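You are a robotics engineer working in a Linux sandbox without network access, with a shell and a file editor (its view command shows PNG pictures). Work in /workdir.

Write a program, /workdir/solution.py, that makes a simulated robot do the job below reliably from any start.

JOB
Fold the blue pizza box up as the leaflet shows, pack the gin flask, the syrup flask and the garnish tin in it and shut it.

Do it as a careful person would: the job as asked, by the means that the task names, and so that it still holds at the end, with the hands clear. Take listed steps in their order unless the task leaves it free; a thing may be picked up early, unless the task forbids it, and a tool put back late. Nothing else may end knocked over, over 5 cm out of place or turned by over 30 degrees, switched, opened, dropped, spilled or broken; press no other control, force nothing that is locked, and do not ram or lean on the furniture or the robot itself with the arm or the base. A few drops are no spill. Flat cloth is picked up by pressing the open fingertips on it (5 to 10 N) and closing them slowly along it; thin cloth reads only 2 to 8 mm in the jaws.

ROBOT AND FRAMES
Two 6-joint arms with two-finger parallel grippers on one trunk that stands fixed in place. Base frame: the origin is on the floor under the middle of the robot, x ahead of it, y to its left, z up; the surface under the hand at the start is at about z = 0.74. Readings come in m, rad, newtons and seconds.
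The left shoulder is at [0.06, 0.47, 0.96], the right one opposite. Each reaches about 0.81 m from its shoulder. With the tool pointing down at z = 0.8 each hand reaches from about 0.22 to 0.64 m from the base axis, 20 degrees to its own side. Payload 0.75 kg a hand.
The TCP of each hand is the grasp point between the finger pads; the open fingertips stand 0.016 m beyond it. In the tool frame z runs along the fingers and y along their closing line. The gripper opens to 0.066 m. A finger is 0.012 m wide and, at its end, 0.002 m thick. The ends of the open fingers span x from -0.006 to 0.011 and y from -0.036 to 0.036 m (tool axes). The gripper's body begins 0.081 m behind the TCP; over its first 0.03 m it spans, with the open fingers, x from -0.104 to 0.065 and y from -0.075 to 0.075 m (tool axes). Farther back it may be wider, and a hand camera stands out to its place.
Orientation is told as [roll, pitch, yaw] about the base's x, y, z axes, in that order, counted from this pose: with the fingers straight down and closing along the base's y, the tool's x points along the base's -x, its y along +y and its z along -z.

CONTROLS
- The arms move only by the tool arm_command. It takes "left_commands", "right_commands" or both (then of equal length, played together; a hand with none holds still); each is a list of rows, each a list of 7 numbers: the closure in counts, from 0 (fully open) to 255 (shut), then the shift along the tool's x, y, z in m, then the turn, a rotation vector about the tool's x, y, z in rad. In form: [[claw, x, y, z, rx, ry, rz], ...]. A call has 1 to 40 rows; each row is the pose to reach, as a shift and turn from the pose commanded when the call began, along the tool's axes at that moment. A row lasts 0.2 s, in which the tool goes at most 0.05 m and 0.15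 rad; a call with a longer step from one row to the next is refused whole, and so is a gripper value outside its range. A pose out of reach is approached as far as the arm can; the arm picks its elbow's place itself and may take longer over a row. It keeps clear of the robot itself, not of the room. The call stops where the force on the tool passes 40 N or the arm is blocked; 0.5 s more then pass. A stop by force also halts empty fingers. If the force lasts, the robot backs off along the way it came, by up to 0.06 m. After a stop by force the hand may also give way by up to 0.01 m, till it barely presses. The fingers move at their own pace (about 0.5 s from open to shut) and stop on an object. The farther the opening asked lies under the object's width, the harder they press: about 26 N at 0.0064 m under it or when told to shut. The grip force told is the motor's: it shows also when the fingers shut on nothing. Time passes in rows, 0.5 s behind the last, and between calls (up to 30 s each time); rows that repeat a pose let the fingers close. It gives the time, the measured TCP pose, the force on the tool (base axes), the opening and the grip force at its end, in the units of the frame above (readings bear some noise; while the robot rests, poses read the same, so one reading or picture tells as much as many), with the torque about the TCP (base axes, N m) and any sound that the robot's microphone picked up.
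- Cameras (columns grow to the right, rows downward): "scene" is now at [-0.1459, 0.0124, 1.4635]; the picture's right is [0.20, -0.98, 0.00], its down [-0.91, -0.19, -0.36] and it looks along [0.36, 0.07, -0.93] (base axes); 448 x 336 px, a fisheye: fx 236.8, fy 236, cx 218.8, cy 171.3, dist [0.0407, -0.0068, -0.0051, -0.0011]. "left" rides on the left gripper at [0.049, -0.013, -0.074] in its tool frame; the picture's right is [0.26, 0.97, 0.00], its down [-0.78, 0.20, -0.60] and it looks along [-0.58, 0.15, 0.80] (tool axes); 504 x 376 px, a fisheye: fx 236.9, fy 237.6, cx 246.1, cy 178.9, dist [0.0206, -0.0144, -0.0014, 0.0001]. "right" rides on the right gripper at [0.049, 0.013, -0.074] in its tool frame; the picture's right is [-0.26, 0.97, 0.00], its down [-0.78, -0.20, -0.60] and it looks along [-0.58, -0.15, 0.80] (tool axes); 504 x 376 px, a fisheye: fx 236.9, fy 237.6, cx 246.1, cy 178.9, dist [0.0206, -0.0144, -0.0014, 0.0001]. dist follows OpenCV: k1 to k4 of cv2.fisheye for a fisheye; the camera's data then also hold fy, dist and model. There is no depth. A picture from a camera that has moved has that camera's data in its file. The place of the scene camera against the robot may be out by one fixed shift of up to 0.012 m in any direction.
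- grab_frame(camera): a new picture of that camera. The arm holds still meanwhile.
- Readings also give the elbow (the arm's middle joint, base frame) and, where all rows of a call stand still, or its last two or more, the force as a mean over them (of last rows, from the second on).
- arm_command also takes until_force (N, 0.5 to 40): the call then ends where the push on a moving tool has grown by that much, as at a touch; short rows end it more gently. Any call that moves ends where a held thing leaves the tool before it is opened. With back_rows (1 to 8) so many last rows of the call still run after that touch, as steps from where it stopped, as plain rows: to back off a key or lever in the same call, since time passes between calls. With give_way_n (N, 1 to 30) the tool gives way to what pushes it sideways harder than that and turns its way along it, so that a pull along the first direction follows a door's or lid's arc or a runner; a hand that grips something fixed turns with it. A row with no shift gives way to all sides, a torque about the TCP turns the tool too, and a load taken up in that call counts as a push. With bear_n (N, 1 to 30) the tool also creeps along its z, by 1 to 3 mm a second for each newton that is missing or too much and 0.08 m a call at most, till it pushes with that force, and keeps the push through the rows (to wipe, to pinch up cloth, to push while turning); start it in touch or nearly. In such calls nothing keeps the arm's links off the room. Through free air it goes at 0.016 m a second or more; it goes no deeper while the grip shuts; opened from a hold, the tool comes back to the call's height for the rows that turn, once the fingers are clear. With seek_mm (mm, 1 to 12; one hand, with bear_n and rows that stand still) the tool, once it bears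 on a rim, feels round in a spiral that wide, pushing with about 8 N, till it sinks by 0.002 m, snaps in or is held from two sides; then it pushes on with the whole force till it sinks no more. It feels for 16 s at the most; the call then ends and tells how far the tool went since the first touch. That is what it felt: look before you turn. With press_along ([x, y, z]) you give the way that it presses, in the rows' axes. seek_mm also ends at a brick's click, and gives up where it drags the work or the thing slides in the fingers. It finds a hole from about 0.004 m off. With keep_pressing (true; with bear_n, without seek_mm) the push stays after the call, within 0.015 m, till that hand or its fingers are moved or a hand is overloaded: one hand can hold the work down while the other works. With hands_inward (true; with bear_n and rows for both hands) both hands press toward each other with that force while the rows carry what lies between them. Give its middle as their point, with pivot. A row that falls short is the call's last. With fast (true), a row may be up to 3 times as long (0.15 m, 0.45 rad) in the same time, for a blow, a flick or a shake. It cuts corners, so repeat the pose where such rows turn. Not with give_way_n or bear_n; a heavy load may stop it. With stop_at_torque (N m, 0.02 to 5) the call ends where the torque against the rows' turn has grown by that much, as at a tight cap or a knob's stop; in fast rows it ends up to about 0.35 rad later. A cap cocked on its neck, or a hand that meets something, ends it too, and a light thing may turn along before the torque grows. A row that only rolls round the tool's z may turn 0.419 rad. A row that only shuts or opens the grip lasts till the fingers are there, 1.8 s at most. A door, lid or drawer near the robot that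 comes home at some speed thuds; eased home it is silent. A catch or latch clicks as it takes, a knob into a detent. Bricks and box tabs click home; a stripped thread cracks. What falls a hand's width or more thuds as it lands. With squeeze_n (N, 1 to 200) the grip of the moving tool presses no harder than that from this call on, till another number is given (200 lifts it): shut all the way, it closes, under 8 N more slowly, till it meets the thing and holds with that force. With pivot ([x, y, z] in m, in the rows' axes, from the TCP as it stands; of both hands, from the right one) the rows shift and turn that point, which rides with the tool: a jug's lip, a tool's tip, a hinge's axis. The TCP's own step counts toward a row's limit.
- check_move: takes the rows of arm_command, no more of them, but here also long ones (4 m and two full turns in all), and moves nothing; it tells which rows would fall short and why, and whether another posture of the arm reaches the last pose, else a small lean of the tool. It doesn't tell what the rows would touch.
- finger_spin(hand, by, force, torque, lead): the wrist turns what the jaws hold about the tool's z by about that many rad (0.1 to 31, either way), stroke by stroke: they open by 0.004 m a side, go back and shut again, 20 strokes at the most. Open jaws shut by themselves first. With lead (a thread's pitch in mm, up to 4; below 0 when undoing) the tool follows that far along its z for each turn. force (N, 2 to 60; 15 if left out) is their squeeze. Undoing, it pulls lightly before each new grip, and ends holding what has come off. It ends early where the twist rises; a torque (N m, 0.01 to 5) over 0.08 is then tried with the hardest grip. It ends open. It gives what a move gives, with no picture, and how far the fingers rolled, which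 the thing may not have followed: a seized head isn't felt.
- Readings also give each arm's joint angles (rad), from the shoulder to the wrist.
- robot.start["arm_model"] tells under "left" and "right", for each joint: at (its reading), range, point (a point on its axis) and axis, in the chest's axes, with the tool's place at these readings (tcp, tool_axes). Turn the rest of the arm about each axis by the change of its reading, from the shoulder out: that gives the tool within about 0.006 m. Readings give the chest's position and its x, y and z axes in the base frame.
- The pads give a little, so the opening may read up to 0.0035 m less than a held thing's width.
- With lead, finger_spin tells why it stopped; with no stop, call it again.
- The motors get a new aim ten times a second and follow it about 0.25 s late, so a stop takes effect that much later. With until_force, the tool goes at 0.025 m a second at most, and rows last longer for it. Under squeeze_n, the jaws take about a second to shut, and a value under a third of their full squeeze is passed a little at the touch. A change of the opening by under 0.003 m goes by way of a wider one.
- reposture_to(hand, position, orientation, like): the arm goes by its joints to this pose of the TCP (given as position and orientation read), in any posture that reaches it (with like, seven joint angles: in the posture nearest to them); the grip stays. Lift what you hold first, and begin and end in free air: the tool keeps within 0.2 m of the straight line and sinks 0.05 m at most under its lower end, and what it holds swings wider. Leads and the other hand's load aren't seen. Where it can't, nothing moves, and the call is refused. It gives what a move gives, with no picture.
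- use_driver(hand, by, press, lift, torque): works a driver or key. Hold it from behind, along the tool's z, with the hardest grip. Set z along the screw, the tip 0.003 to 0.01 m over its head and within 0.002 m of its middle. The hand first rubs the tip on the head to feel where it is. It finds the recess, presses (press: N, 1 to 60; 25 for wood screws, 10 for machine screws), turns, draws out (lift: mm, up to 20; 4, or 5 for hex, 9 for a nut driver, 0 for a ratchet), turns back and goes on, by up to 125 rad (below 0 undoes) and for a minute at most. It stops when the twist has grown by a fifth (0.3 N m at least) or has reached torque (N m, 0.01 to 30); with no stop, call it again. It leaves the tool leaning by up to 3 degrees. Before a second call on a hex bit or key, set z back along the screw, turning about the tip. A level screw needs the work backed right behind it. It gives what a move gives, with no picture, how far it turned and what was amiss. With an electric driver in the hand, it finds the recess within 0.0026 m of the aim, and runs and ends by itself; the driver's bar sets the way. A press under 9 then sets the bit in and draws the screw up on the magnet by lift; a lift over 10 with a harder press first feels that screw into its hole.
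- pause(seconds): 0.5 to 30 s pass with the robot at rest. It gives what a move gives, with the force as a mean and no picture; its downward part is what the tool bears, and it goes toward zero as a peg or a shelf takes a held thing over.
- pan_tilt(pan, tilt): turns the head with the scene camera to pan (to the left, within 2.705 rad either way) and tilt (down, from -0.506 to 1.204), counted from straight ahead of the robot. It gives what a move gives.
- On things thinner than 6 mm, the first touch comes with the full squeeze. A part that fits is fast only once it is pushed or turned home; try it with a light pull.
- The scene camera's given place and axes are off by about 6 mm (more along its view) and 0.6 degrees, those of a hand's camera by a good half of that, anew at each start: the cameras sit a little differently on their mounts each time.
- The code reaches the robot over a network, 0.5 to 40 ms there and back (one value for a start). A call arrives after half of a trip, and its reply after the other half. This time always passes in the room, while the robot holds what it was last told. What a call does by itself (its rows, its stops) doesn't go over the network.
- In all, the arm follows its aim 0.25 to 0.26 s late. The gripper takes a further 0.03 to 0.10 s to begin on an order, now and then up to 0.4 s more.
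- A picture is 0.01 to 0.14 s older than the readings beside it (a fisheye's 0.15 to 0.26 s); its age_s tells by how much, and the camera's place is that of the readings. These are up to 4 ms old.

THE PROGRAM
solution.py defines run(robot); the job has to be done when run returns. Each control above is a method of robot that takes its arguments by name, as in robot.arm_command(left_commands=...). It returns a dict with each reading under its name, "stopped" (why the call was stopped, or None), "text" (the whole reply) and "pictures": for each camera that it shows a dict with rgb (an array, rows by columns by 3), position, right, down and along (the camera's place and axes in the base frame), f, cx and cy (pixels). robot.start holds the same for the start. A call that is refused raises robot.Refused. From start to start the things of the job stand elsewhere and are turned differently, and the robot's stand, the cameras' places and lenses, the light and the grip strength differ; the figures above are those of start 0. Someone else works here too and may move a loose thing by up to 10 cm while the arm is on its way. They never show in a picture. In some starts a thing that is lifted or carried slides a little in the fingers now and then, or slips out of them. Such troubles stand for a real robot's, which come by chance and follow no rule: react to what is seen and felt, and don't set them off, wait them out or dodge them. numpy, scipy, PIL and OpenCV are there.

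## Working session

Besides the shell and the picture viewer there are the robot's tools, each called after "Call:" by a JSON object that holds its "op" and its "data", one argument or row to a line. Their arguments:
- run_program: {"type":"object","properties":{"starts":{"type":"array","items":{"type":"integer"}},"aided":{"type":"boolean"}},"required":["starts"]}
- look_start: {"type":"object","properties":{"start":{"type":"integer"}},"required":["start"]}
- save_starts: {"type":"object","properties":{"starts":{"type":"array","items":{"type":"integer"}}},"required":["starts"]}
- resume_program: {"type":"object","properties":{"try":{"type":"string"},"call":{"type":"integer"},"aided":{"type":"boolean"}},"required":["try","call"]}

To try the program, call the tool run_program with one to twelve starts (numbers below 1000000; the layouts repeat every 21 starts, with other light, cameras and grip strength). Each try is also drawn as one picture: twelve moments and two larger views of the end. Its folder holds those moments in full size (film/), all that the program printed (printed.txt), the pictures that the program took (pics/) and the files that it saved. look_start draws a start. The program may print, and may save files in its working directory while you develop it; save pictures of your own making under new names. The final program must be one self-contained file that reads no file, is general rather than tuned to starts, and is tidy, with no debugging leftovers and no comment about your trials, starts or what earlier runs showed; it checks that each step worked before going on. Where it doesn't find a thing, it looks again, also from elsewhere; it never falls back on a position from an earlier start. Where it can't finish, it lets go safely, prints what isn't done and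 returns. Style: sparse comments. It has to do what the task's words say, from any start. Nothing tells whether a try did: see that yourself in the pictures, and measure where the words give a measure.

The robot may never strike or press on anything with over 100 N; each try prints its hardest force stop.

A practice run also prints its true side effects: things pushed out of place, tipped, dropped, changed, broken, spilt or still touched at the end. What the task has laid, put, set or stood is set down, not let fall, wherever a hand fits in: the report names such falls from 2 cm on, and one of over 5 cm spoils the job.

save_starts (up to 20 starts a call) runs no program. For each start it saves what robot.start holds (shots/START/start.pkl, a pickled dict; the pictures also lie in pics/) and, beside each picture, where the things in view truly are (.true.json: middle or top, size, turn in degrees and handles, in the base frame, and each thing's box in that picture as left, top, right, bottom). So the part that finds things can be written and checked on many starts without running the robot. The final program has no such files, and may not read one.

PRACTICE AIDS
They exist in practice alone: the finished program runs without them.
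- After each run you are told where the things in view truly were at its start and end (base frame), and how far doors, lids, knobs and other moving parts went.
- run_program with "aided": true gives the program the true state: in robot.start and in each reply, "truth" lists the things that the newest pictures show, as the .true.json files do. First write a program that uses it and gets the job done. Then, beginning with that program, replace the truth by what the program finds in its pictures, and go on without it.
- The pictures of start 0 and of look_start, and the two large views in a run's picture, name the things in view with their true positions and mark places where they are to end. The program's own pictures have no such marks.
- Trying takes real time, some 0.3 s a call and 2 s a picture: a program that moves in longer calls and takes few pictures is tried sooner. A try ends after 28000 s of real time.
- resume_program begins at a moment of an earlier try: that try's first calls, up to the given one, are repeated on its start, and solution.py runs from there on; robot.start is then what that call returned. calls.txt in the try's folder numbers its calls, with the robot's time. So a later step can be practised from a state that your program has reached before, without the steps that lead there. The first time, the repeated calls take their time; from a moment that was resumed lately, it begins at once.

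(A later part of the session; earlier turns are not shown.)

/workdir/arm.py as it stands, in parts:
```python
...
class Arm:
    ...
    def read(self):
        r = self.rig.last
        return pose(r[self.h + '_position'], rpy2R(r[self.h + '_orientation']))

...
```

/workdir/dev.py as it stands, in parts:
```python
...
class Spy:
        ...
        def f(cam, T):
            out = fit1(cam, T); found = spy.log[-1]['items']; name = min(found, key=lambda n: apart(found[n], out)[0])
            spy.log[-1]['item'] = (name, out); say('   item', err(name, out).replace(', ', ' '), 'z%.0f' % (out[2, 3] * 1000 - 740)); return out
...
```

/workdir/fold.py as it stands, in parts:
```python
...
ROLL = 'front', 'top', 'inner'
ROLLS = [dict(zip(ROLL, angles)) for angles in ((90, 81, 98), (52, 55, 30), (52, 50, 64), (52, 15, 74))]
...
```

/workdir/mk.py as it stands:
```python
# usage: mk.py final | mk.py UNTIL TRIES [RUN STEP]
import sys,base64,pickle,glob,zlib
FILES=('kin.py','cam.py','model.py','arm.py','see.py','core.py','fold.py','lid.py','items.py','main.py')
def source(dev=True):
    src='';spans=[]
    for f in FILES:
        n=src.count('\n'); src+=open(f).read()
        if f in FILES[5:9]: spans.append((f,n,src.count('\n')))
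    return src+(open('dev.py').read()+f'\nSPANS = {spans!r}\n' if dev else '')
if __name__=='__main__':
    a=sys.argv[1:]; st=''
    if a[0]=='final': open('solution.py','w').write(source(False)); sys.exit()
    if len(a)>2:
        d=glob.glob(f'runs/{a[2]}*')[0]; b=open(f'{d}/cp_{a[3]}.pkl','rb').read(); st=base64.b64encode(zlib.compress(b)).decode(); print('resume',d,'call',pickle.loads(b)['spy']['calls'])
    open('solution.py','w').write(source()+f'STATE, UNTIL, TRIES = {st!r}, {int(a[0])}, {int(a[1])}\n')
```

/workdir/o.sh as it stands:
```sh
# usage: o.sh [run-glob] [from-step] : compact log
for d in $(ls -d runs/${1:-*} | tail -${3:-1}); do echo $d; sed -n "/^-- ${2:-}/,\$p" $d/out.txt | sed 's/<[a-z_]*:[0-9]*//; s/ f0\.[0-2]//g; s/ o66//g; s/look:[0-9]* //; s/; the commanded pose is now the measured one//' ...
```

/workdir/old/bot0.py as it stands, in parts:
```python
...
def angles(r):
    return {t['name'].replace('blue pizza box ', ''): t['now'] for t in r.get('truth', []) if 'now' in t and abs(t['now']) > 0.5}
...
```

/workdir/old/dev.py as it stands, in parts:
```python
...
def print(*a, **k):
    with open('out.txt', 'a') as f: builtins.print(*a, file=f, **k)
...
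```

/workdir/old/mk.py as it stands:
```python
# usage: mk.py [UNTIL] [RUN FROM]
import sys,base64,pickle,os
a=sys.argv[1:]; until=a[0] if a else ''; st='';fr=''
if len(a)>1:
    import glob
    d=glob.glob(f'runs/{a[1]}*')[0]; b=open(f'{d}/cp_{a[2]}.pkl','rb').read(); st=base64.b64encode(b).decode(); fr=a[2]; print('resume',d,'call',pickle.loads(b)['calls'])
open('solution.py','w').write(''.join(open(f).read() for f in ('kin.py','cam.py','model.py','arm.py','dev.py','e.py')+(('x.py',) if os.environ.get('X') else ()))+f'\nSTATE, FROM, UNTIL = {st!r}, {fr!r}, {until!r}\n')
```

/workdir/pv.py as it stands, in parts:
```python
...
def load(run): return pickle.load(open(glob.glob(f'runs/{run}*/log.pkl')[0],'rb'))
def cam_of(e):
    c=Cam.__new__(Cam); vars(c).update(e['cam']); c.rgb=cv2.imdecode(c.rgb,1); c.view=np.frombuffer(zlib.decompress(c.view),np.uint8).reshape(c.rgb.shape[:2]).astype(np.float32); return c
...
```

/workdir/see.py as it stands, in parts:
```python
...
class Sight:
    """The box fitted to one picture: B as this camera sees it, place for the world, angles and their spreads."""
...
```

Call:
{"op": "run_program", "data": {
  "starts": [10,13,16,19],
  "aided": true
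}}

```text
start 10: the program ran to its end; ended at 770 s after 415 calls; force stops 0; side effects: none; picture: runs/079_start10/film.png
truly, at the start (base frame, m): blue pizza box middle [0.33, -0.143, 0.741], turned 175.0 degrees; gin flask middle [0.379, 0.106, 0.751], turned 73.0 degrees; blue pizza box inside top [0.329, -0.145, 0.743], turned 175.0 degrees; syrup flask middle [0.369, 0.23, 0.751], turned 65.0 degrees; garnish tin middle [0.486, 0.151, 0.752], turned -104.0 degrees; blue pizza box inner wall middle [0.347, 0.036, 0.741], turned to 0.0 degrees (shut 90.0, open 0.0); blue pizza box wall top middle [0.344, 0.007, 0.741], turned to -0.0 degrees (shut 90.0, open 0.0); blue pizza box front wall middle [0.341, -0.021, 0.741], turned to -0.0 degrees (shut 90.0, open 0.0); blue pizza box left side middle [0.446, -0.154, 0.741], turned to 0.0 degrees (shut 90.0, open 0.0); blue pizza box right side middle [0.213, -0.132, 0.741], turned to 0.0 degrees (shut 90.0, open 0.0); blue pizza box back wall middle [0.318, -0.265, 0.741], turned to -0.0 degrees (shut 90.0, open 0.0); blue pizza box right front ear middle [0.225, -0.01, 0.741], turned to -0.0 degrees (shut 90.0, open 0.0); blue pizza box left front ear middle [0.458, -0.032, 0.741], turned to -0.0 degrees (shut 90.0, open 0.0); blue pizza box left back ear middle [0.434, -0.275, 0.741], turned to 0.0 degrees (shut 90.0, open 0.0); blue pizza box right back ear middle [0.202, -0.253, 0.741], turned to 0.0 degrees (shut 90.0, open 0.0); blue pizza box lid middle [0.307, -0.381, 0.741], turned to 0.0 degrees (shut 90.0, open 0.0)
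truly, at the end (base frame, m): blue pizza box middle [0.351, -0.122, 0.741], turned -174.0 degrees; gin flask middle [0.377, 0.147, 0.751], turned 64.0 degrees; blue pizza box inside top [0.351, -0.124, 0.743], turned -174.0 degrees; syrup flask middle [0.369, 0.23, 0.751], turned 65.0 degrees; garnish tin middle [0.486, 0.151, 0.752], turned -104.0 degrees; blue pizza box wall top middle [0.34, -0.029, 0.793], turned to 85.7 degrees (shut 90.0, open 0.0); blue pizza box inner wall middle [0.341, -0.033, 0.768], turned to 93.5 degrees (shut 90.0, open 0.0); blue pizza box front wall middle [0.34, -0.026, 0.767], turned to 89.5 degrees (shut 90.0, open 0.0); blue pizza box left side middle [0.441, -0.112, 0.767], turned to 90.1 degrees (shut 90.0, open 0.0); blue pizza box right side middle [0.26, -0.132, 0.767], turned to 90.1 degrees (shut 90.0, open 0.0); blue pizza box left back ear middle [0.423, -0.208, 0.767], turned to 89.7 degrees (shut 90.0, open 0.0); blue pizza box right back ear middle [0.298, -0.222, 0.767], turned to 89.5 degrees (shut 90.0, open 0.0); blue pizza box back wall middle [0.364, -0.243, 0.742], turned to 0.0 degrees (shut 90.0, open 0.0); blue pizza box lid middle [0.377, -0.36, 0.742], turned to -0.0 degrees (shut 90.0, open 0.0); blue pizza box left lid wing middle [0.484, -0.351, 0.742], turned to 0.1 degrees (shut 90.0, open 0.0); blue pizza box right lid wing middle [0.271, -0.375, 0.742], turned to 0.9 degrees (shut 90.0, open 0.0)
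truly, parts that move: blue pizza box inner wall turns from 90 (shut) to 0 (open) degrees: 0 at the start, 0 to 101.3 on the way, 93.5 at the end; blue pizza box wall top turns from 90 (shut) to 0 (open) degrees: -0 at the start, -0.2 to 97.7 on the way, 85.7 at the end; blue pizza box front wall turns from 90 (shut) to 0 (open) degrees: -0 at the start, -4.4 to 90.5 on the way, 89.5 at the end; blue pizza box left side turns from 90 (shut) to 0 (open) degrees: 0 at the start, 0 to 159.7 on the way, 90.1 at the end; blue pizza box right side turns from 90 (shut) to 0 (open) degrees: 0 at the start, 0 to 158.7 on the way, 90.1 at the end; blue pizza box back wall turns from 90 (shut) to 0 (open) degrees: -0 at the start, -2.7 to 13.5 on the way, 0 at the end; blue pizza box right front ear turns from 90 (shut) to 0 (open) degrees: -0 at the start, -70.8 to 145.1 on the way, 89.6 at the end; blue pizza box left front ear turns from 90 (shut) to 0 (open) degrees: -0 at the start, -74.1 to 142.9 on the way, 89.6 at the end

start 13: the program ran to its end; ended at 997 s after 511 calls; force stops 0; side effects: none; picture: runs/079_start13/film.png
truly, at the start (base frame, m): blue pizza box middle [0.391, -0.181, 0.741], turned 166.0 degrees; gin flask middle [0.504, 0.051, 0.751], turned 31.0 degrees; blue pizza box inside top [0.39, -0.183, 0.743], turned 166.0 degrees; syrup flask middle [0.32, 0.194, 0.751], turned -33.0 degrees; garnish tin middle [0.415, 0.15, 0.752], turned -163.0 degrees; blue pizza box right side middle [0.277, -0.153, 0.741], turned to 0.0 degrees (shut 90.0, open 0.0); blue pizza box right front ear middle [0.307, -0.034, 0.741], turned to -0.0 degrees (shut 90.0, open 0.0); blue pizza box front wall middle [0.42, -0.063, 0.741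], turned to -0.0 degrees (shut 90.0, open 0.0); blue pizza box right back ear middle [0.248, -0.271, 0.741], turned to 0.0 degrees (shut 90.0, open 0.0); blue pizza box wall top middle [0.427, -0.035, 0.741], turned to -0.0 degrees (shut 90.0, open 0.0); blue pizza box back wall middle [0.361, -0.3, 0.741], turned to -0.0 degrees (shut 90.0, open 0.0); blue pizza box inner wall middle [0.434, -0.007, 0.741], turned to 0.0 degrees (shut 90.0, open 0.0); blue pizza box left side middle [0.504, -0.21, 0.741], turned to 0.0 degrees (shut 90.0, open 0.0); blue pizza box left front ear middle [0.534, -0.091, 0.741], turned to -0.0 degrees (shut 90.0, open 0.0); blue pizza box left back ear middle [0.475, -0.328, 0.741], turned to 0.0 degrees (shut 90.0, open 0.0); blue pizza box right lid wing middle [0.228, -0.391, 0.741], turned to 0.0 degrees (shut 90.0, open 0.0)
truly, at the end (base frame, m): blue pizza box middle [0.361, -0.037, 0.741], turned -179.0 degrees; blue pizza box inside top [0.361, -0.038, 0.743], turned -179.0 degrees; blue pizza box wall top middle [0.359, 0.057, 0.793], turned to 85.0 degrees (shut 90.0, open 0.0); blue pizza box front wall middle [0.359, 0.06, 0.767], turned to 89.5 degrees (shut 90.0, open 0.0); blue pizza box inner wall middle [0.359, 0.053, 0.768], turned to 94.2 degrees (shut 90.0, open 0.0); siphon spout middle [0.492, 0.43, 0.778], turned -90.0 degrees; riser tube middle [0.49, 0.53, 0.831], turned -90.0 degrees; soda charger middle [0.49, 0.48, 0.778], turned -90.0 degrees; blue pizza box back wall middle [0.362, -0.133, 0.767], turned to 90.5 degrees (shut 90.0, open 0.0)
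truly, parts that move: blue pizza box right side turns from 90 (shut) to 0 (open) degrees: 0 at the start, 0 to 158.8 on the way, 91 at the end; blue pizza box right front ear turns from 90 (shut) to 0 (open) degrees: -0 at the start, -70.9 to 143.7 on the way, 89.6 at the end; blue pizza box front wall turns from 90 (shut) to 0 (open) degrees: -0 at the start, -4.6 to 90.5 on the way, 89.5 at the end; blue pizza box right back ear turns from 90 (shut) to 0 (open) degrees: 0 at the start, -70.9 to 155.4 on the way, 92.4 at the end; blue pizza box wall top turns from 90 (shut) to 0 (open) degrees: -0 at the start, -0.1 to 98.6 on the way, 85 at the end; blue pizza box back wall turns from 90 (shut) to 0 (open) degrees: -0 at the start, -2.8 to 90.6 on the way, 90.5 at the end; blue pizza box inner wall turns from 90 (shut) to 0 (open) degrees: 0 at the start, 0 to 109.2 on the way, 94.2 at the end; blue pizza box left side turns from 90 (shut) to 0 (open) degrees: 0 at the start, 0 to 160.2 on the way, 91.2 at the end

start 16: the program ran to its end; ended at 1103 s after 587 calls; force stops 0; side effects: none; picture: runs/079_start16/film.png
truly, at the start (base frame, m): blue pizza box middle [0.457, -0.233, 0.741], turned -180.0 degrees; gin flask middle [0.314, -0.01, 0.751], turned -29.0 degrees; blue pizza box inside top [0.457, -0.234, 0.743], turned -180.0 degrees; syrup flask middle [0.356, 0.116, 0.751], turned 93.0 degrees; garnish tin middle [0.57, 0.121, 0.752], turned -143.0 degrees; blue pizza box right side middle [0.339, -0.233, 0.741], turned to 0.0 degrees (shut 90.0, open 0.0); blue pizza box right front ear middle [0.339, -0.111, 0.741], turned to -0.0 degrees (shut 90.0, open 0.0); blue pizza box front wall middle [0.456, -0.11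, 0.741], turned to -0.0 degrees (shut 90.0, open 0.0); blue pizza box wall top middle [0.456, -0.081, 0.741], turned to -0.0 degrees (shut 90.0, open 0.0); blue pizza box inner wall middle [0.456, -0.053, 0.741], turned to 0.0 degrees (shut 90.0, open 0.0); blue pizza box right back ear middle [0.34, -0.355, 0.741], turned to 0.0 degrees (shut 90.0, open 0.0); blue pizza box back wall middle [0.457, -0.355, 0.741], turned to -0.0 degrees (shut 90.0, open 0.0); blue pizza box left side middle [0.574, -0.232, 0.741], turned to 0.0 degrees (shut 90.0, open 0.0); blue pizza box left front ear middle [0.573, -0.11, 0.741], turned to -0.0 degrees (shut 90.0, open 0.0); blue pizza box left back ear middle [0.574, -0.354, 0.741], turned to 0.0 degrees (shut 90.0, open 0.0); blue pizza box right lid wing middle [0.35, -0.476, 0.741], turned to 0.0 degrees (shut 90.0, open 0.0)
truly, at the end (base frame, m): blue pizza box middle [0.37, -0.028, 0.741], turned 178.0 degrees; blue pizza box inside top [0.37, -0.03, 0.743], turned 178.0 degrees; blue pizza box wall top middle [0.372, 0.066, 0.793], turned to 82.5 degrees (shut 90.0, open 0.0); blue pizza box front wall middle [0.372, 0.069, 0.767], turned to 89.5 degrees (shut 90.0, open 0.0); blue pizza box inner wall middle [0.372, 0.062, 0.768], turned to 96.6 degrees (shut 90.0, open 0.0); riser tube middle [0.54, 0.48, 0.831], turned -90.0 degrees; siphon spout middle [0.542, 0.38, 0.778], turned -90.0 degrees; blue pizza box back wall middle [0.367, -0.124, 0.767], turned to 90.5 degrees (shut 90.0, open 0.0)
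truly, parts that move: blue pizza box right side turns from 90 (shut) to 0 (open) degrees: 0 at the start, 0 to 153.6 on the way, 89.7 at the end; blue pizza box right front ear turns from 90 (shut) to 0 (open) degrees: -0 at the start, -54.2 to 143 on the way, 89.6 at the end; blue pizza box front wall turns from 90 (shut) to 0 (open) degrees: -0 at the start, -5.2 to 90.5 on the way, 89.5 at the end; blue pizza box wall top turns from 90 (shut) to 0 (open) degrees: -0 at the start, -0.2 to 98.1 on the way, 82.5 at the end; blue pizza box inner wall turns from 90 (shut) to 0 (open) degrees: 0 at the start, 0 to 108.3 on the way, 96.6 at the end; blue pizza box right back ear turns from 90 (shut) to 0 (open) degrees: 0 at the start, -54.2 to 155.3 on the way, 92.1 at the end; blue pizza box back wall turns from 90 (shut) to 0 (open) degrees: -0 at the start, -2.7 to 90.6 on the way, 90.5 at the end; blue pizza box left side turns from 90 (shut) to 0 (open) degrees: 0 at the start, 0 to 160.1 on the way, 89.9 at the end

start 19: the program ran to its end; ended at 1023 s after 546 calls; force stops 1, the hardest at 40 N; side effects: none; picture: runs/079_start19/film.png
truly, at the start (base frame, m): blue pizza box middle [0.441, -0.203, 0.741], turned -168.0 degrees; gin flask middle [0.455, 0.112, 0.751], turned -111.0 degrees; blue pizza box inside top [0.442, -0.204, 0.743], turned -168.0 degrees; syrup flask middle [0.427, 0.247, 0.751], turned -171.0 degrees; garnish tin middle [0.605, 0.12, 0.752], turned -20.0 degrees; blue pizza box right front ear middle [0.302, -0.107, 0.741], turned to -0.0 degrees (shut 90.0, open 0.0); blue pizza box inner wall middle [0.405, -0.027, 0.741], turned to 0.0 degrees (shut 90.0, open 0.0); blue pizza box right side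 middle [0.327, -0.227, 0.741], turned to 0.0 degrees (shut 90.0, open 0.0); blue pizza box front wall middle [0.417, -0.083, 0.741], turned to -0.0 degrees (shut 90.0, open 0.0); blue pizza box wall top middle [0.411, -0.055, 0.741], turned to -0.0 degrees (shut 90.0, open 0.0); blue pizza box right back ear middle [0.352, -0.346, 0.741], turned to 0.0 degrees (shut 90.0, open 0.0); blue pizza box left front ear middle [0.531, -0.059, 0.741], turned to -0.0 degrees (shut 90.0, open 0.0); blue pizza box back wall middle [0.466, -0.322, 0.741], turned to -0.0 degrees (shut 90.0, open 0.0); blue pizza box left side middle [0.556, -0.179, 0.741], turned to 0.0 degrees (shut 90.0, open 0.0); siphon spout middle [0.542, 0.48, 0.778], turned -90.0 degrees; blue pizza box left back ear middle [0.581, -0.298, 0.741], turned to 0.0 degrees (shut 90.0, open 0.0)
truly, at the end (base frame, m): blue pizza box middle [0.355, -0.03, 0.741], turned -178.0 degrees; blue pizza box inside top [0.355, -0.032, 0.743], turned -178.0 degrees; blue pizza box wall top middle [0.353, 0.064, 0.793], turned to 81.5 degrees (shut 90.0, open 0.0); blue pizza box front wall middle [0.353, 0.067, 0.767], turned to 89.5 degrees (shut 90.0, open 0.0); blue pizza box inner wall middle [0.353, 0.06, 0.768], turned to 97.6 degrees (shut 90.0, open 0.0); blue pizza box back wall middle [0.358, -0.126, 0.767], turned to 90.5 degrees (shut 90.0, open 0.0)
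truly, parts that move: blue pizza box right front ear turns from 90 (shut) to 0 (open) degrees: -0 at the start, -71.5 to 144.1 on the way, 89.6 at the end; blue pizza box inner wall turns from 90 (shut) to 0 (open) degrees: 0 at the start, 0 to 110.5 on the way, 97.6 at the end; blue pizza box right side turns from 90 (shut) to 0 (open) degrees: 0 at the start, 0 to 158.9 on the way, 89.9 at the end; blue pizza box front wall turns from 90 (shut) to 0 (open) degrees: -0 at the start, -2.4 to 90.5 on the way, 89.5 at the end; blue pizza box wall top turns from 90 (shut) to 0 (open) degrees: -0 at the start, -0.2 to 98.1 on the way, 81.5 at the end; blue pizza box right back ear turns from 90 (shut) to 0 (open) degrees: 0 at the start, -71.5 to 155.6 on the way, 92.6 at the end; blue pizza box left front ear turns from 90 (shut) to 0 (open) degrees: -0 at the start, -75.7 to 145.8 on the way, 89.6 at the end; blue pizza box back wall turns from 90 (shut) to 0 (open) degrees: -0 at the start, -2.6 to 90.6 on the way, 90.5 at the end
```

```bash
cd /workdir; python3 sm.py 079; sh o.sh 079_start10 7 | cut -c1-220 | sed -n 8,75p
```

```text
== 079_start10
  1:354,-142,-5,0 2:95 3:18 4:94/90 5:85/86/90/90 6:16 click2 
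   #304 see #306 look:84<press:23 NO MATCH
   #304 see #306 look:84<press:23 NO MATCH
   #347 see #349 look:84<press:23 NO MATCH
   #347 see #349 look:84<press:23 NO MATCH
   #381 see #383 look:84<press:23 NO MATCH
   #381 see #383 look:84<press:23 NO MATCH
   #412 GAVE UP roll the front wall over tries
 7:89/86/93 
  END inner=94 top=86 front=90 s+=90 s-=90 back=0 e-+=90 e++=90 e+-=90 e--=90 lid=-0 w-=1 flap=0 w+=0
== 079_start13
  1:362,-137,-6,0 2:95 3:19 4:94/90 5:83/86/90/90 6:16 click2 7:89/83/96 8: 9:90/-0.5 10:56 11:55 12:73/36 13:95/36/-0.9 14:356,-84,-177,1,15 15:391,-24,-178,0,14 16:323,-19,-178,0,14 17:91/52/90/90 18:360,-38,0,0/92/95 
  -- DONE t 997 
  END s-=91 e-+=90 front=90 e--=92 top=85 back=90 inner=94 s+=91 e++=90 e+-=92 w-=88 lid=92 flap=95 w+=88
== 079_start16
  1:369,-148,-2,0 2:95 3:18 4:91/88 5:84/85/89/90 6:16 click2 7:90/80/101 8: 9:37/-0.6 10:55 11:54 12:75/28 13:94/33/-1.1 14:353,-75,-171,1,15 15:395,-15,-175,1,15 16:329,-20,-176,2,15 17:91/51/88/88 18:371,-28,-1,0/92/94 
  -- DONE t 1103 
  END s-=90 e-+=90 front=90 top=82 inner=97 e--=92 back=90 s+=90 e++=90 e+-=92 w-=88 lid=92 flap=94 w+=88
== 079_start19
  1:369,-140,-2,0 
   #82 scoop:156<fold_side:184 !stopped in row 3 (right hand): the force on the tool passed its limit at 40 N (the readings are from after the
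 2:94 3:19 4:94/92 5:87/86/91/92 6:16 click2 7:90/80/100 8: 9:38/-0.5 10:56 11:56 12:71/36 13:94/36/-0.3 14:353,-83,-51,1,16 15:392,-12,178,2,15 16:324,-12,179,1,15 17:91/54/90/88 18:353,-30,0,0/92/94 
  -- DONE t 1023 
  END e-+=90 inner=98 s-=90 front=90 top=82 e--=93 e++=90 back=90 s+=91 e+-=93 w-=88 lid=92 flap=94 w+=88
#269 raise_front:268 l[-20 107 81] o28 f2.7 top=13 front=90 s+=88 e-+=90 e++=90
#271 raise_front:270 l[-13 202 100] o28 inner=1.1 top=0.9 front=46 e-+=86 e++=85
#272 roll_front:300 l[-19 194 95]
   see #274 83/85 odd14 local[-1 5 -1] world[-5 2] -2 e++:90(85) front:48(46)
#275 roll_front:307 l[-25 182 51]
#276 roll_front:308 l[-30 106 75] inner=3.0 top=3.4 front=84 e-+=89 e++=89
#277 roll_front:310 l[-33 75 46] f1.3 inner=11 top=97 front=87 s+=90
#278 squeeze:294 l[-35 65 43] o39 f0.6 inner=9
#279 squeeze:294 l[-35 66 34] o40 f1.5 inner=26
#280 squeeze:294 l[-37 70 18] o35 f1.1 inner=51
#281 squeeze:294 l[-37 74 7] o32 f2.1 inner=62 front=89
#282 squeeze:294 l[-36 74 5] o28 f4.2
#283 squeeze:294 l[-36 74 5] o28 f3.7
#284 squeeze:294 l[-36 74 5] o28 f3.6
#285 squeeze:294 l[-36 74 5] o28 f3.4 F[-9 13 26]
#286 squeeze:294 l[-36 74 4] o28 f3.0 F[-2 -4 32]
#287 squeeze:294 l[-36 73 4] o28 f3.6 F[-6 8 34]
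#288 squeeze:294 l[-35 82 5] o17 f11.6 inner=97 top=74
#289 squeeze:294 l[-35 89 5] o13 inner=101 top=78 !stopped in row 3 (left hand): the held thing left the tool
#290 squeeze:294 l[-35 89 5] o10 f2.0 r[-10 -24 6] top=80 !heard: click, click
#291 squeeze:294 l[-36 92 5] o8 f32.0 box=364,-103,1,0
#292 squeeze:294 l[-36 91 5] o8 f32.0
#293 squeeze:294 l[-35 92 7] o9 f33.6 inner=99 top=82
#295 squeeze:294 l[-36 91 5] o8 f32.0 F[10 -26 -12]
#296 roll_front:332 l[-34 92 10] o30
#297 roll_front:333 l[-34 93 11]
#298 roll_front:334 l[-32 91 92]
#299 roll_front:335 r[-3 -20 79] box=362,-106,1,0
#301 roll_front:337 l[-3 68 94]
   see #303 168/170 odd26 local[14 -11 -6] world[4 -4] -1 front:69(90) top:44(81) inner:66(98)
   see #306 NO MATCH
   see #306 NO MATCH
#311 press:28 r[-3 -23 6] f0.3
#312 roll_front:300 l[-11 100 115]
   see #314 83/106 odd6 local[0 -3 -2] world[0 -4] -2 front:69(90) top:44(81) inner:66(98)
#315 roll_front:313 l[-21 127 43]
#316 roll_front:314 l[-24 95 47]
#317 squeeze:294 l[-29 59 66] o46 inner=97 box=364,-110,1,0
#318 squeeze:294 l[-28 62 51] o39 f1.2
#319 squeeze:294 l[-34 63 35] o39 inner=95 top=84
#320 squeeze:294 l[-34 69 21] o35
#321 squeeze:294 l[-32 73 9] o31
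#322 squeeze:294 l[-31 76 4] o27
#323 squeeze:294 l[-31 81 4] o17 f4.7
#324 squeeze:294 l[-30 88 5] o11 f3.1
#325 squeeze:294 l[-30 93 5] o8 f33.5 top=86
#326 squeeze:294 l[-30 92 5] o8 f33.2
#327 squeeze:294 l[-29 93 6] o9 f33.0 F[-11 24 15]
#329 squeeze:294 l[-30 92 5] o8 f33.6
#330 roll_front:332 l[-29 91 10] o30
#331 roll_front:333 l[-29 91 10]
#332 roll_front:334 l[-27 91 91]
#333 roll_front:335 r[0 -17 76] box=359,-113,1,0
#335 roll_front:337 l[7 69 93]
   see #337 169/171 odd21 local[17 -13 -7] world[8 -5] -2 front:66(90) top:47(85) inner:66(94)
#339 take_wall:82 r[99 -57 72] o40
   see #341 112/110 odd6 local[0 1 -2] world[4 -1] -1 front:66(90) top:47(85) inner:66(94)
#342 take_wall:84 r[89 -47 22] o40
#343 take_wall:85 r[91 -48 21] o2 f33.5 box=356,-114,2,0
#344 slide:92 r[91 -48 22] o2 f32.9 box=355,-106,4,0
#345 bring:101 r[90 -47 22] o30
#346 bring:102 r[89 -48 71] o30
   see #349 NO MATCH
   see #349 NO MATCH
#354 press:28 r[-3 -23 6] f0.4
#355 roll_front:300 l[-15 103 112]
   see #357 85/103 odd6 local[1 -4 -1] world[-1 -4] -2 front:67(90) top:47(85) inner:66(94)
#358 roll_front:313 l[-18 128 43]
```

```bash
cd /workdir && sed -n 90,260p model.py; cat pv.py
```

```text
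def box_prisms():
    out = []
    for name, (_, _, _, pts) in PANELS.items():
        folds = [v[1:3] for k, v in PANELS.items() if name == v[0] or name == k != 'base']
        folded = lambda a, b: any(np.abs((np.array([a, b]) - at) @ way).max() < 0.5 for at, way in folds)
        out.append(Prism(name, pts, 0, 3, [1 if folded(a, b) else -1 for a, b in zip(pts, pts[1:] + pts[:1])] + [1, 1], [1.5]))
    for x in (-50.5, 50.5):
        out.append(Prism('inner', [(x - 19, 202), (x + 19, 202), (x + 16, 205), (x - 16, 205)], 0, 3, [-1] * 4 + [1, 1], [1.5]))
        out.append(Prism('base', [(x - 17, 86), (x + 17, 86), (x + 17, 90), (x - 17, 90)], 2.9, 3.1, [-1] * 6, [3]))
    return out


BOX = box_prisms()


MOUNT = np.array([[-0.2559, -0.7757, -0.5769], [0.9667, -0.2054, -0.1527], [0.0, -0.5967, 0.8024]])
TIP = [(8.6, 33, 16), (-1.6, 33, 16), (1.95, 8.9, -14.0), (-3.2, 0.0, -16.0)]


def mount_guess(h):
    s = SIDE[h]
    return pose([0.0486, 0.0129 * s, -0.074], MOUNT * [[s, 1, 1], [1, s, s], [s, 1, 1]])


def fit_mount(h, pics):
    """Places the hand's camera in the tool frame so that the open fingertips lie where it sees them."""
    M = mount_guess(h)
    cam = Cam(pics[0])
    cam.p, cam.R = M[:3, 3].copy(), M[:3, :3]
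    g = cv2.GaussianBlur(np.max([np.asarray(p['rgb']).max(2) for p in pics], 0).astype(np.float32), (0, 0), 0.6)
    a, b = np.array(TIP[0]), np.array(TIP[1])
    lines = [(a + TIP[2], a), (a, b), (b, b + TIP[3])]
    P = np.array([u + (v - u) * k for u, v in lines for k in np.linspace(0.12, 0.88, 10)])
    T = np.repeat([v - u for u, v in lines], 10, 0)
    P, T = np.r_[P, P * [1, -1, 1]] / 1000, np.r_[T, T * [1, -1, 1]] * 1e-5
    t = cam.project(P + T) - cam.project(P)
    n = np.c_[-t[:, 1], t[:, 0]] / np.linalg.norm(t, axis=1)[:, None] * np.repeat([1, -1], 30)[:, None]
    grid = np.stack(np.meshgrid(*[np.arange(-10, 10.1, 1.0)] * 2, np.arange(-12, 12.1, 1.5)), -1).reshape(-1, 3) / 1000
    uv = cam.project(P[None] - grid[:, None])
    dark, light = sample(g, uv - 2.5 * n), sample(g, uv + 2.5 * n)
    x = grid[np.clip((light - dark) / (dark + 15), -1, 1.5).mean(1).argmax()]
    s, k = np.arange(-6, 6.01, 0.5), np.arange(len(P))
    uv = cam.project(P - x)
    V = sample(g, uv[:, None] + n[:, None] * s[None, :, None])
    i = np.argmax(V[:, 8:-4] - V[:, 4:-8], 1)
    prof = V[k[:, None], i[:, None] + np.arange(13)]
    lo, hi = prof[:, :2].mean(1), prof[:, -2:].mean(1)
    U = uv + n * (s[i] - 0.25 + 0.5 * np.clip((hi[:, None] - prof) / (hi - lo + 1e-6)[:, None], 0, 1).sum(1))[:, None]
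    ok = hi - lo > 25
    fit = least_squares(lambda x: np.r_[((cam.project(P - x) - U) * n).sum(1)[ok], x / 0.01], x, loss='cauchy', f_scale=0.6, x_scale=0.001)
    M[:3, 3] += fit.x
    return M
# usage: pv.py RUN scale cols call... : logged pictures with fit (yellow) / prior (magenta); suffix n = no overlay
import sys,glob,pickle,zlib
from mk import source
exec(source(False)+open('draw.py').read())
def load(run): return pickle.load(open(glob.glob(f'runs/{run}*/log.pkl')[0],'rb'))
def cam_of(e):
    c=Cam.__new__(Cam); vars(c).update(e['cam']); c.rgb=cv2.imdecode(c.rgb,1); c.view=np.frombuffer(zlib.decompress(c.view),np.uint8).reshape(c.rgb.shape[:2]).astype(np.float32); return c
fr=lambda B,a:{k:B@F for k,F in panel_frames(a).items()}
if __name__=='__main__':
    K=float(sys.argv[2]); ims=[]
    for n in sys.argv[4:]:
        run,_,n=n.rpartition(':'); L=load(run or sys.argv[1])
        e=[e for e in L if e['call']==int(n.rstrip('n'))][-1]; c=cam_of(e); rot=c.rgb.shape[1]==504
        if n[-1]=='n': im=overlay(c,BOX,None,None,K,n,rot)
        elif 'args' in e:
            A=e['args']; im=overlay(c,BOX,e['fit'] and fr(*e['fit']),None,K,n,rot,None if e['fit'] else fr(A['places'][0],{**A['angles'],**A['options'][0]}))
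        else:
            its=dict([e['item']]) if 'item' in e else e['items']; P=[];F={}
            for k,T in its.items():
                for p in (GLASS if 'flask' in k else [Prism(0, DISC, 23, 24, [1] * 14, [24])]): q=Prism.__new__(Prism); vars(q).update(vars(p),part=k); P.append(q); F[k]=T
            im=overlay(c,P,F or None,None,K,n,rot)
        ims.append(im)
    sheet(ims,int(sys.argv[3]))
```

```bash
cd /workdir && cat see.py | sed -n 1,135p; python3 pv.py 079_start10 1.25 2 303 303n 306 314
```

```text
FINGERS = [[(-62, -38), (-80, -44), (-190, 35), (-280, 40), (-280, 220), (-85, 220)],
           [(66, -74), (215, -45), (280, -52), (280, 220), (185, 220), (66, -48)]]
STRIP = np.arange(-8, 8.1, 0.5)
TAPER = np.exp(-STRIP ** 2 / 32) / np.exp(-STRIP ** 2 / 32).sum()


def clear_view(cam, name, opening=OPEN, loaded=False):
    """Where the picture shows the room, not the fingers, their load or the lens's rim."""
    mask = np.zeros(cam.rgb.shape[:2], np.uint8)
    cv2.circle(mask, tuple(map(int, cam.c)), 250, 1, -1)
    for finger, way in zip(FINGERS, (1, -1)) if name in SIDE else []:
        P = np.array(finger, float)
        shift = way * (OPEN - opening) * np.outer(1200 + 8 * np.maximum(P[:, 1], 0), [1, -0.22])
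        cv2.fillPoly(mask, [np.int32((P + shift) * [SIDE[name], 1] + cam.c)], 0)
    if loaded:
        cv2.ellipse(mask, tuple(map(int, cam.c - [0, 20])), (85, 150), -14 * SIDE[name], 0, 360, 0, -1)
    return mask.astype(np.float32)


def blueness(rgb):
    f = cv2.GaussianBlur(rgb.astype(np.float32), (0, 0), 0.6)
    return np.clip(5 * (f[..., 2] - f[..., 0]) / (f[..., 2] + f[..., 0] + 16), -1, 1)


def cast(cam, prisms, frames, uv):
    rays = (cam.ray(uv.reshape(-1, 2)) @ cam.R.T).astype(np.float32)
    hits = np.array([(np.full(len(rays), 8.0), -np.ones(len(rays)))] + [p.hit(frames[p.part], cam.p, rays) for p in prisms])
    first = hits[:, 0].argmin(0)
    return [v.reshape(uv.shape[:-1]) for v in (*hits[first, :, np.arange(len(rays))].T, first - 1)]


class Edges:
    """Short lines across the model's visible edges, and how well the picture matches each at each shift."""

    def __init__(self, cam, image, prisms, frames, reach, gap):
        self.cam = cam
        P = np.vstack([apply(frames[p.part], p.marks) for p in prisms])
        uv = cam.project(P)
        way = cam.project(np.vstack([apply(frames[p.part], p.marks + p.ways) for p in prisms])) - uv
        length = np.linalg.norm(way, axis=1) + 1e-9
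        keep = np.diff(np.floor(np.cumsum(length) / gap), prepend=0) > 0
        keep &= sample(cv2.dilate(cam.view, np.ones((21, 21))), uv[:, None])[:, 0] > 0.5
        i = np.flatnonzero(keep)
        source = np.concatenate([[k] * len(p.marks) for k, p in enumerate(prisms)])
        if len(i):
            depth, _, first = cast(cam, prisms, frames, uv[i])
            i = i[(depth > np.linalg.norm(P[i] - cam.p, axis=1) - 0.008) | (first == source[i]) & (prisms is BOX)]
        if not len(i):
            raise Failed('the thing is out of view')
        n = np.c_[-way[i, 1], way[i, 0]] / length[i, None]
        T = cast(cam, prisms, frames, uv[i, None] + n[:, None] * STRIP[:, None])[1]
        T = gaussian_filter1d(T, 1.6, axis=1, mode='nearest')
        T -= (T @ TAPER)[:, None]
        power = T ** 2 @ TAPER
        ok = power > min(0.3, power.max())
        i, self.n, T = i[ok], n[ok], T[ok] * TAPER / power[ok, None]
        self.uv = uv[i]
        self.parts = list(dict.fromkeys(p.part for p in prisms))
        self.owner = np.array([self.parts.index(p.part) for p in prisms])[source[i]]
        self.local = np.vstack([p.marks for p in prisms])[i]
        self.shifts = np.arange(-reach, reach + 0.1, 0.5)
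        U = self.uv[:, None] + self.n[:, None] * np.arange(-reach - 8, reach + 8.1, 0.5)[:, None]
        seen = sliding_window_view(sample(cam.view, U), len(STRIP), 1)[..., 6:-6].min(2) > 0.9
        match = np.einsum('idk,ik->id', sliding_window_view(sample(image, U), len(STRIP), 1), T)
        self.seen, self.match = seen, np.clip(match, 0, 1.2) * seen

    def moved(self, frames):
        M = np.array([frames[part] for part in self.parts])[self.owner]
        return ((self.cam.project(np.einsum('nij,nj->ni', M[:, :3, :3], self.local) + M[:, :3, 3]) - self.uv) * self.n).sum(1)

    def at(self, table, d):
        k = np.rint((d - self.shifts[0]) * 2).astype(int)
        return np.where((k >= 0) & (k < table.shape[1]), table[np.arange(len(table)), np.clip(k, 0, table.shape[1] - 1)], 0)

    def climb(self, J, x0, X, blurs):
        """Draws each row of X toward the matching edges near it, against a unit prior."""
        m = self.match
        peaks = np.pad(m[:, 1:-1] * (m[:, 1:-1] >= m[:, 2:]) * (m[:, 1:-1] > m[:, :-2]), ((0, 0), (1, 1))) ** 2
        for blur in blurs:
            G = np.exp(-(self.shifts[:, None] - self.shifts) ** 2 / (2 * blur ** 2))
            mass = peaks @ G
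            aim = peaks * self.shifts @ G / (mass + 1e-9)
            for _ in range(3):
                d = (X - x0) @ J.T
                w = self.at(mass / (mass + 0.15), d) / max(blur, 2.0) ** 2
                H = (J.T * w[:, None]) @ J + np.eye(len(x0))
                X = np.linalg.solve(H, ((w * (self.at(aim, d) + J @ x0)) @ J)[..., None])[..., 0]
        score = self.at(mass, (X - x0) @ J.T).sum(1) - (X ** 2).sum(1)
        return X[score.argmax()], H[score.argmax()]


def fit(cam, image, prisms, frames_at, size, reaches=(45, 20, 8), gap=6):
    """The unit-prior parameters x for which frames_at(x) matches the picture, their covariance and the edges."""
    x, rng = np.zeros(size), np.random.default_rng(0)
    for k, reach in enumerate(reaches):
        edges = Edges(cam, image, prisms, frames_at(x), reach, gap)
        J = np.array([edges.moved(frames_at(x + 0.01 * e)) * 100 for e in np.eye(size)]).T
        X = x + rng.normal(size=(60 if k < len(reaches) - 1 else 1, size)) / (1 + 2 * k)
        X[0] = x
        x, H = edges.climb(J, x, X, [b for b in (10, 6, 3.5, 2, 1.2) if b <= max(2, reach / 4)])
    d = edges.moved(frames_at(x))
    edges.found = np.max([edges.at(edges.match, d + k) for k in (-1, 0, 1)], 0) > 0.3
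    edges.shown = edges.at(edges.seen, d) > 0
    return x, np.linalg.inv(H), edges


def planar(x, y, yaw):
    return pose([x, y, TABLE], Rz(yaw))


def twist(v, about):
    R = expR(v[3:])
    return pose(about - R @ about + v[:3], R)


class Sight:
    """The box fitted to one picture: B as this camera sees it, place for the world, angles and their spreads."""

    def __init__(self, cam, B, angles, free, slack, error, about, **kw):
        scale = np.r_[slack, error, np.radians(list(free.values()))]

        def state(x):
            v = x * scale
            place = pose([v[0], v[1], 0]) @ B @ pose([0, 0, 0], Rz(v[2]))
            return place, twist(v[3:9], about) @ place, {**angles, **{k: angles.get(k, 0) + math.degrees(a) for k, a in zip(free, v[9:])}}

        def frames_at(x):
            _, Bx, ax = state(x)
            return {k: Bx @ F for k, F in panel_frames(ax).items()}

        x, cov, self.edges = fit(cam, blueness(cam.rgb), BOX, frames_at, len(scale), **kw)
        self.place, self.B, self.angles = state(x)
        self.spread = dict(zip(free, np.sqrt(np.diag(cov))[9:] * list(free.values())))
```

View /workdir/v/a.png

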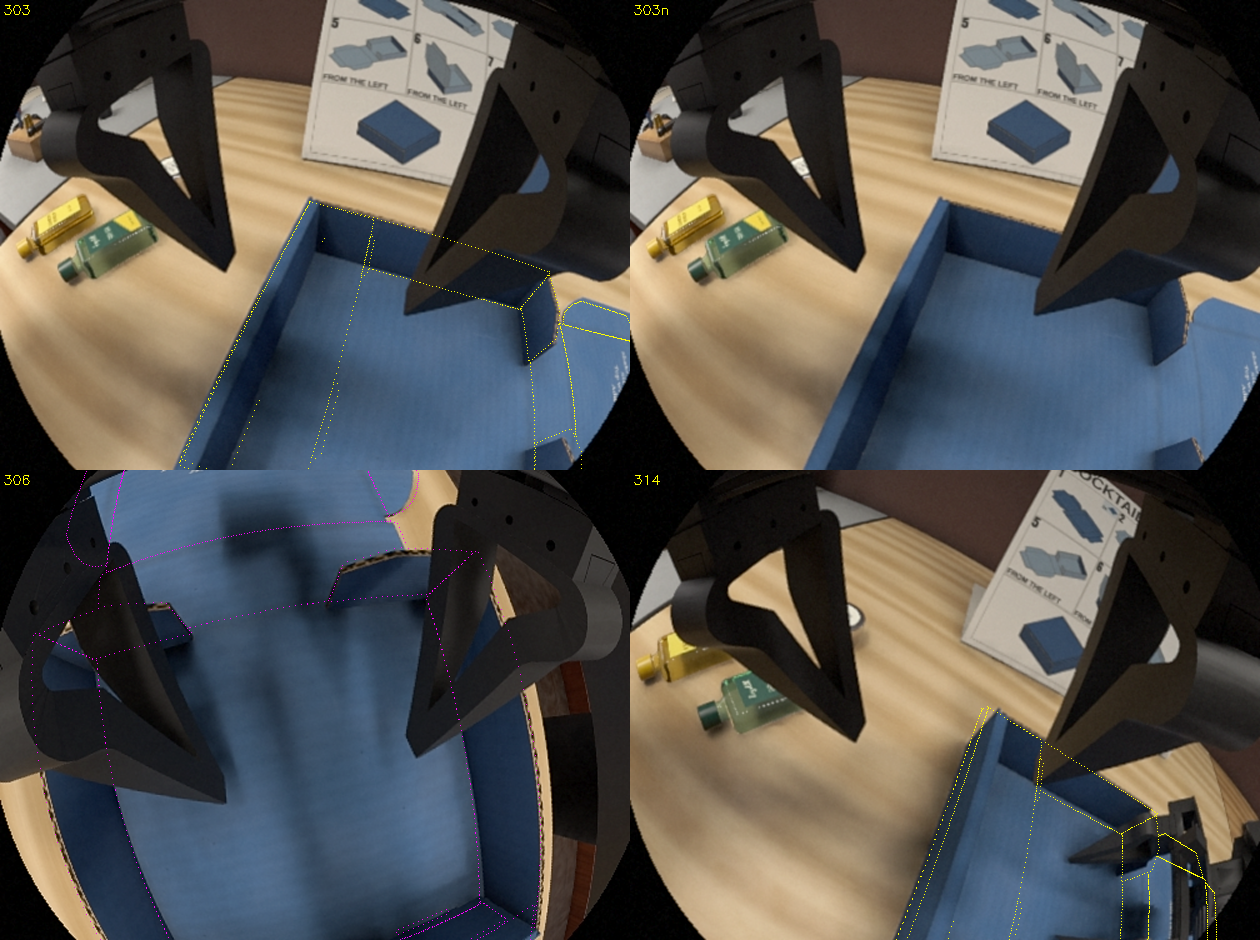

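```bash
cd /workdir && sed -n 135,145p see.py; cat > t2.py <<'EOF'
import sys,glob
from multiprocessing import Pool
sys.argv=['x']; exec(open('pv.py').read().split("if __name__")[0])
def job(d):
    out=[]
    L=pickle.load(open(d+'/log.pkl','rb'))
    for e in L:
        if 'args' not in e: continue
        A=e['args']; o=A['options'][0]
        if not ('top' in o and o.get('front')==90 and len(A['options'])>1): continue
        if A['slack']>0.01: continue
        c=cam_of(e); row='%s #%d true %s '%(d[5:],e['call'],[round(e['true'][k]) for k in ROLL])
        for dbt in (6,3,2):
            fits=[]
            for op in ROLLS:
                doubt={**A['doubt'],'front':dbt,'top':6 if dbt>2 else 4,'inner':6 if dbt>2 else 4}
                s=max((Sight(c,B,{**A['angles'],**op},doubt,(A['slack'],A['slack'],4*A['slack']),A['error'],A['about'],**A['kw']) for B in A['places'][:1]),key=lambda s:s.score); fits.append(s)
            row+=' | %d: %+.0f (%.0f)'%(dbt,fits[0].score-max(f.score for f in fits[1:]),max(fits,key=lambda s:s.score).angles['front'])
        out.append(row)
    return out
with Pool(4) as p:
    for r in p.map(job,sorted(glob.glob('runs/07[3-9]_start*'))):
        for l in r: print(l)
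EOF
time python3 t2.py
```

```text
        self.spread = dict(zip(free, np.sqrt(np.diag(cov))[9:] * list(free.values())))
        self.found, self.shown = int(self.edges.found.sum()), int(self.edges.shown.sum())
        self.odd = float(x @ x)
        self.score = 1.5 * self.found - 0.5 * self.shown - self.odd


CELL = 0.003
GRID = np.stack(np.meshgrid(np.arange(0.1, 0.85, CELL), np.arange(-0.75, 0.48, CELL), indexing='ij'), -1)
DISC = [(24 * cos(a), 24 * sin(a)) for a in range(0, 360, 30)]
FLASK = [(19, -46), (19, 22), (9, 28), (9, 46), (-9, 46), (-9, 28), (-19, 22), (-19, -46)]
ITEMS = {'garnish tin': DISC, 'gin flask': FLASK, 'syrup flask': FLASK}
073_start14 #486 true [90, 81, 98]  | 6: +100 (93) | 3: +103 (92) | 2: +94 (91)
073_start3 #280 true [90, 81, 98]  | 6: +114 (92) | 3: +121 (92) | 2: +115 (91)
074_start14 #322 true [90, 78, 102]  | 6: +102 (91) | 3: +94 (91) | 2: +106 (90)
074_start18 #423 true [90, 70, 108]  | 6: +123 (92) | 3: +117 (91) | 2: +118 (91)
074_start8 #366 true [90, 77, 102]  | 6: +131 (92) | 3: +129 (91) | 2: +132 (91)
075_start11 #373 true [90, 80, 99]  | 6: +2 (93) | 3: +108 (92) | 2: +102 (91)
075_start15 #418 true [90, 70, 108]  | 6: +17 (92) | 3: +16 (91) | 2: +20 (91)
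075_start5 #432 true [52, 50, 64]  | 6: -57 (51) | 3: -111 (52) | 2: -108 (52)
075_start5 #502 true [51, 15, 74]  | 6: -98 (47) | 3: -102 (54) | 2: -107 (49)
076_start1 #333 true [90, 80, 99]  | 6: +111 (92) | 3: +122 (91) | 2: +124 (91)
076_start5 #372 true [90, 80, 99]  | 6: +104 (90) | 3: +105 (90) | 2: +107 (90)
077_start2 #354 true [90, 82, 97]  | 6: -9 (66) | 3: +104 (92) | 2: +23 (91)
077_start2 #391 true [90, 85, 94]  | 6: +119 (92) | 3: +101 (92) | 2: +117 (91)
077_start4 #364 true [90, 78, 101]  | 6: +104 (92) | 3: +80 (91) | 2: +108 (90)
078_start2 #364 true [90, 78, 101]  | 6: -23 (66) | 3: +94 (90) | 2: +96 (90)
078_start2 #408 true [90, 82, 97]  | 6: +0 (94) | 3: +112 (92) | 2: +117 (91)
078_start6 #326 true [90, 80, 99]  | 6: +101 (92) | 3: +111 (92) | 2: +104 (91)
078_start7 #397 true [90, 80, 99]  | 6: +121 (92) | 3: +111 (91) | 2: +116 (90)
078_start9 #325 true [90, 79, 100]  | 6: +117 (93) | 3: +110 (92) | 2: +112 (91)
079_start10 #303 true [90, 81, 98]  | 6: -38 (69) | 3: -27 (59) | 2: +41 (90)
079_start10 #337 true [90, 85, 94]  | 6: -53 (66) | 3: -41 (59) | 2: +22 (90)
079_start10 #380 true [90, 86, 94]  | 6: -51 (66) | 3: -40 (58) | 2: +24 (90)
079_start10 #414 true [90, 86, 94]  | 6: -57 (65) | 3: -50 (58) | 2: +17 (90)
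079_start13 #305 true [90, 83, 96]  | 6: +117 (93) | 3: +103 (91) | 2: +121 (91)
079_start16 #323 true [90, 80, 100]  | 6: +109 (91) | 3: +101 (90) | 2: +33 (91)
079_start19 #334 true [90, 80, 99]  | 6: +104 (89) | 3: +100 (88) | 2: +105 (90)
real	0m50.571s
user	1m4.613s
sys	0m1.164s
```

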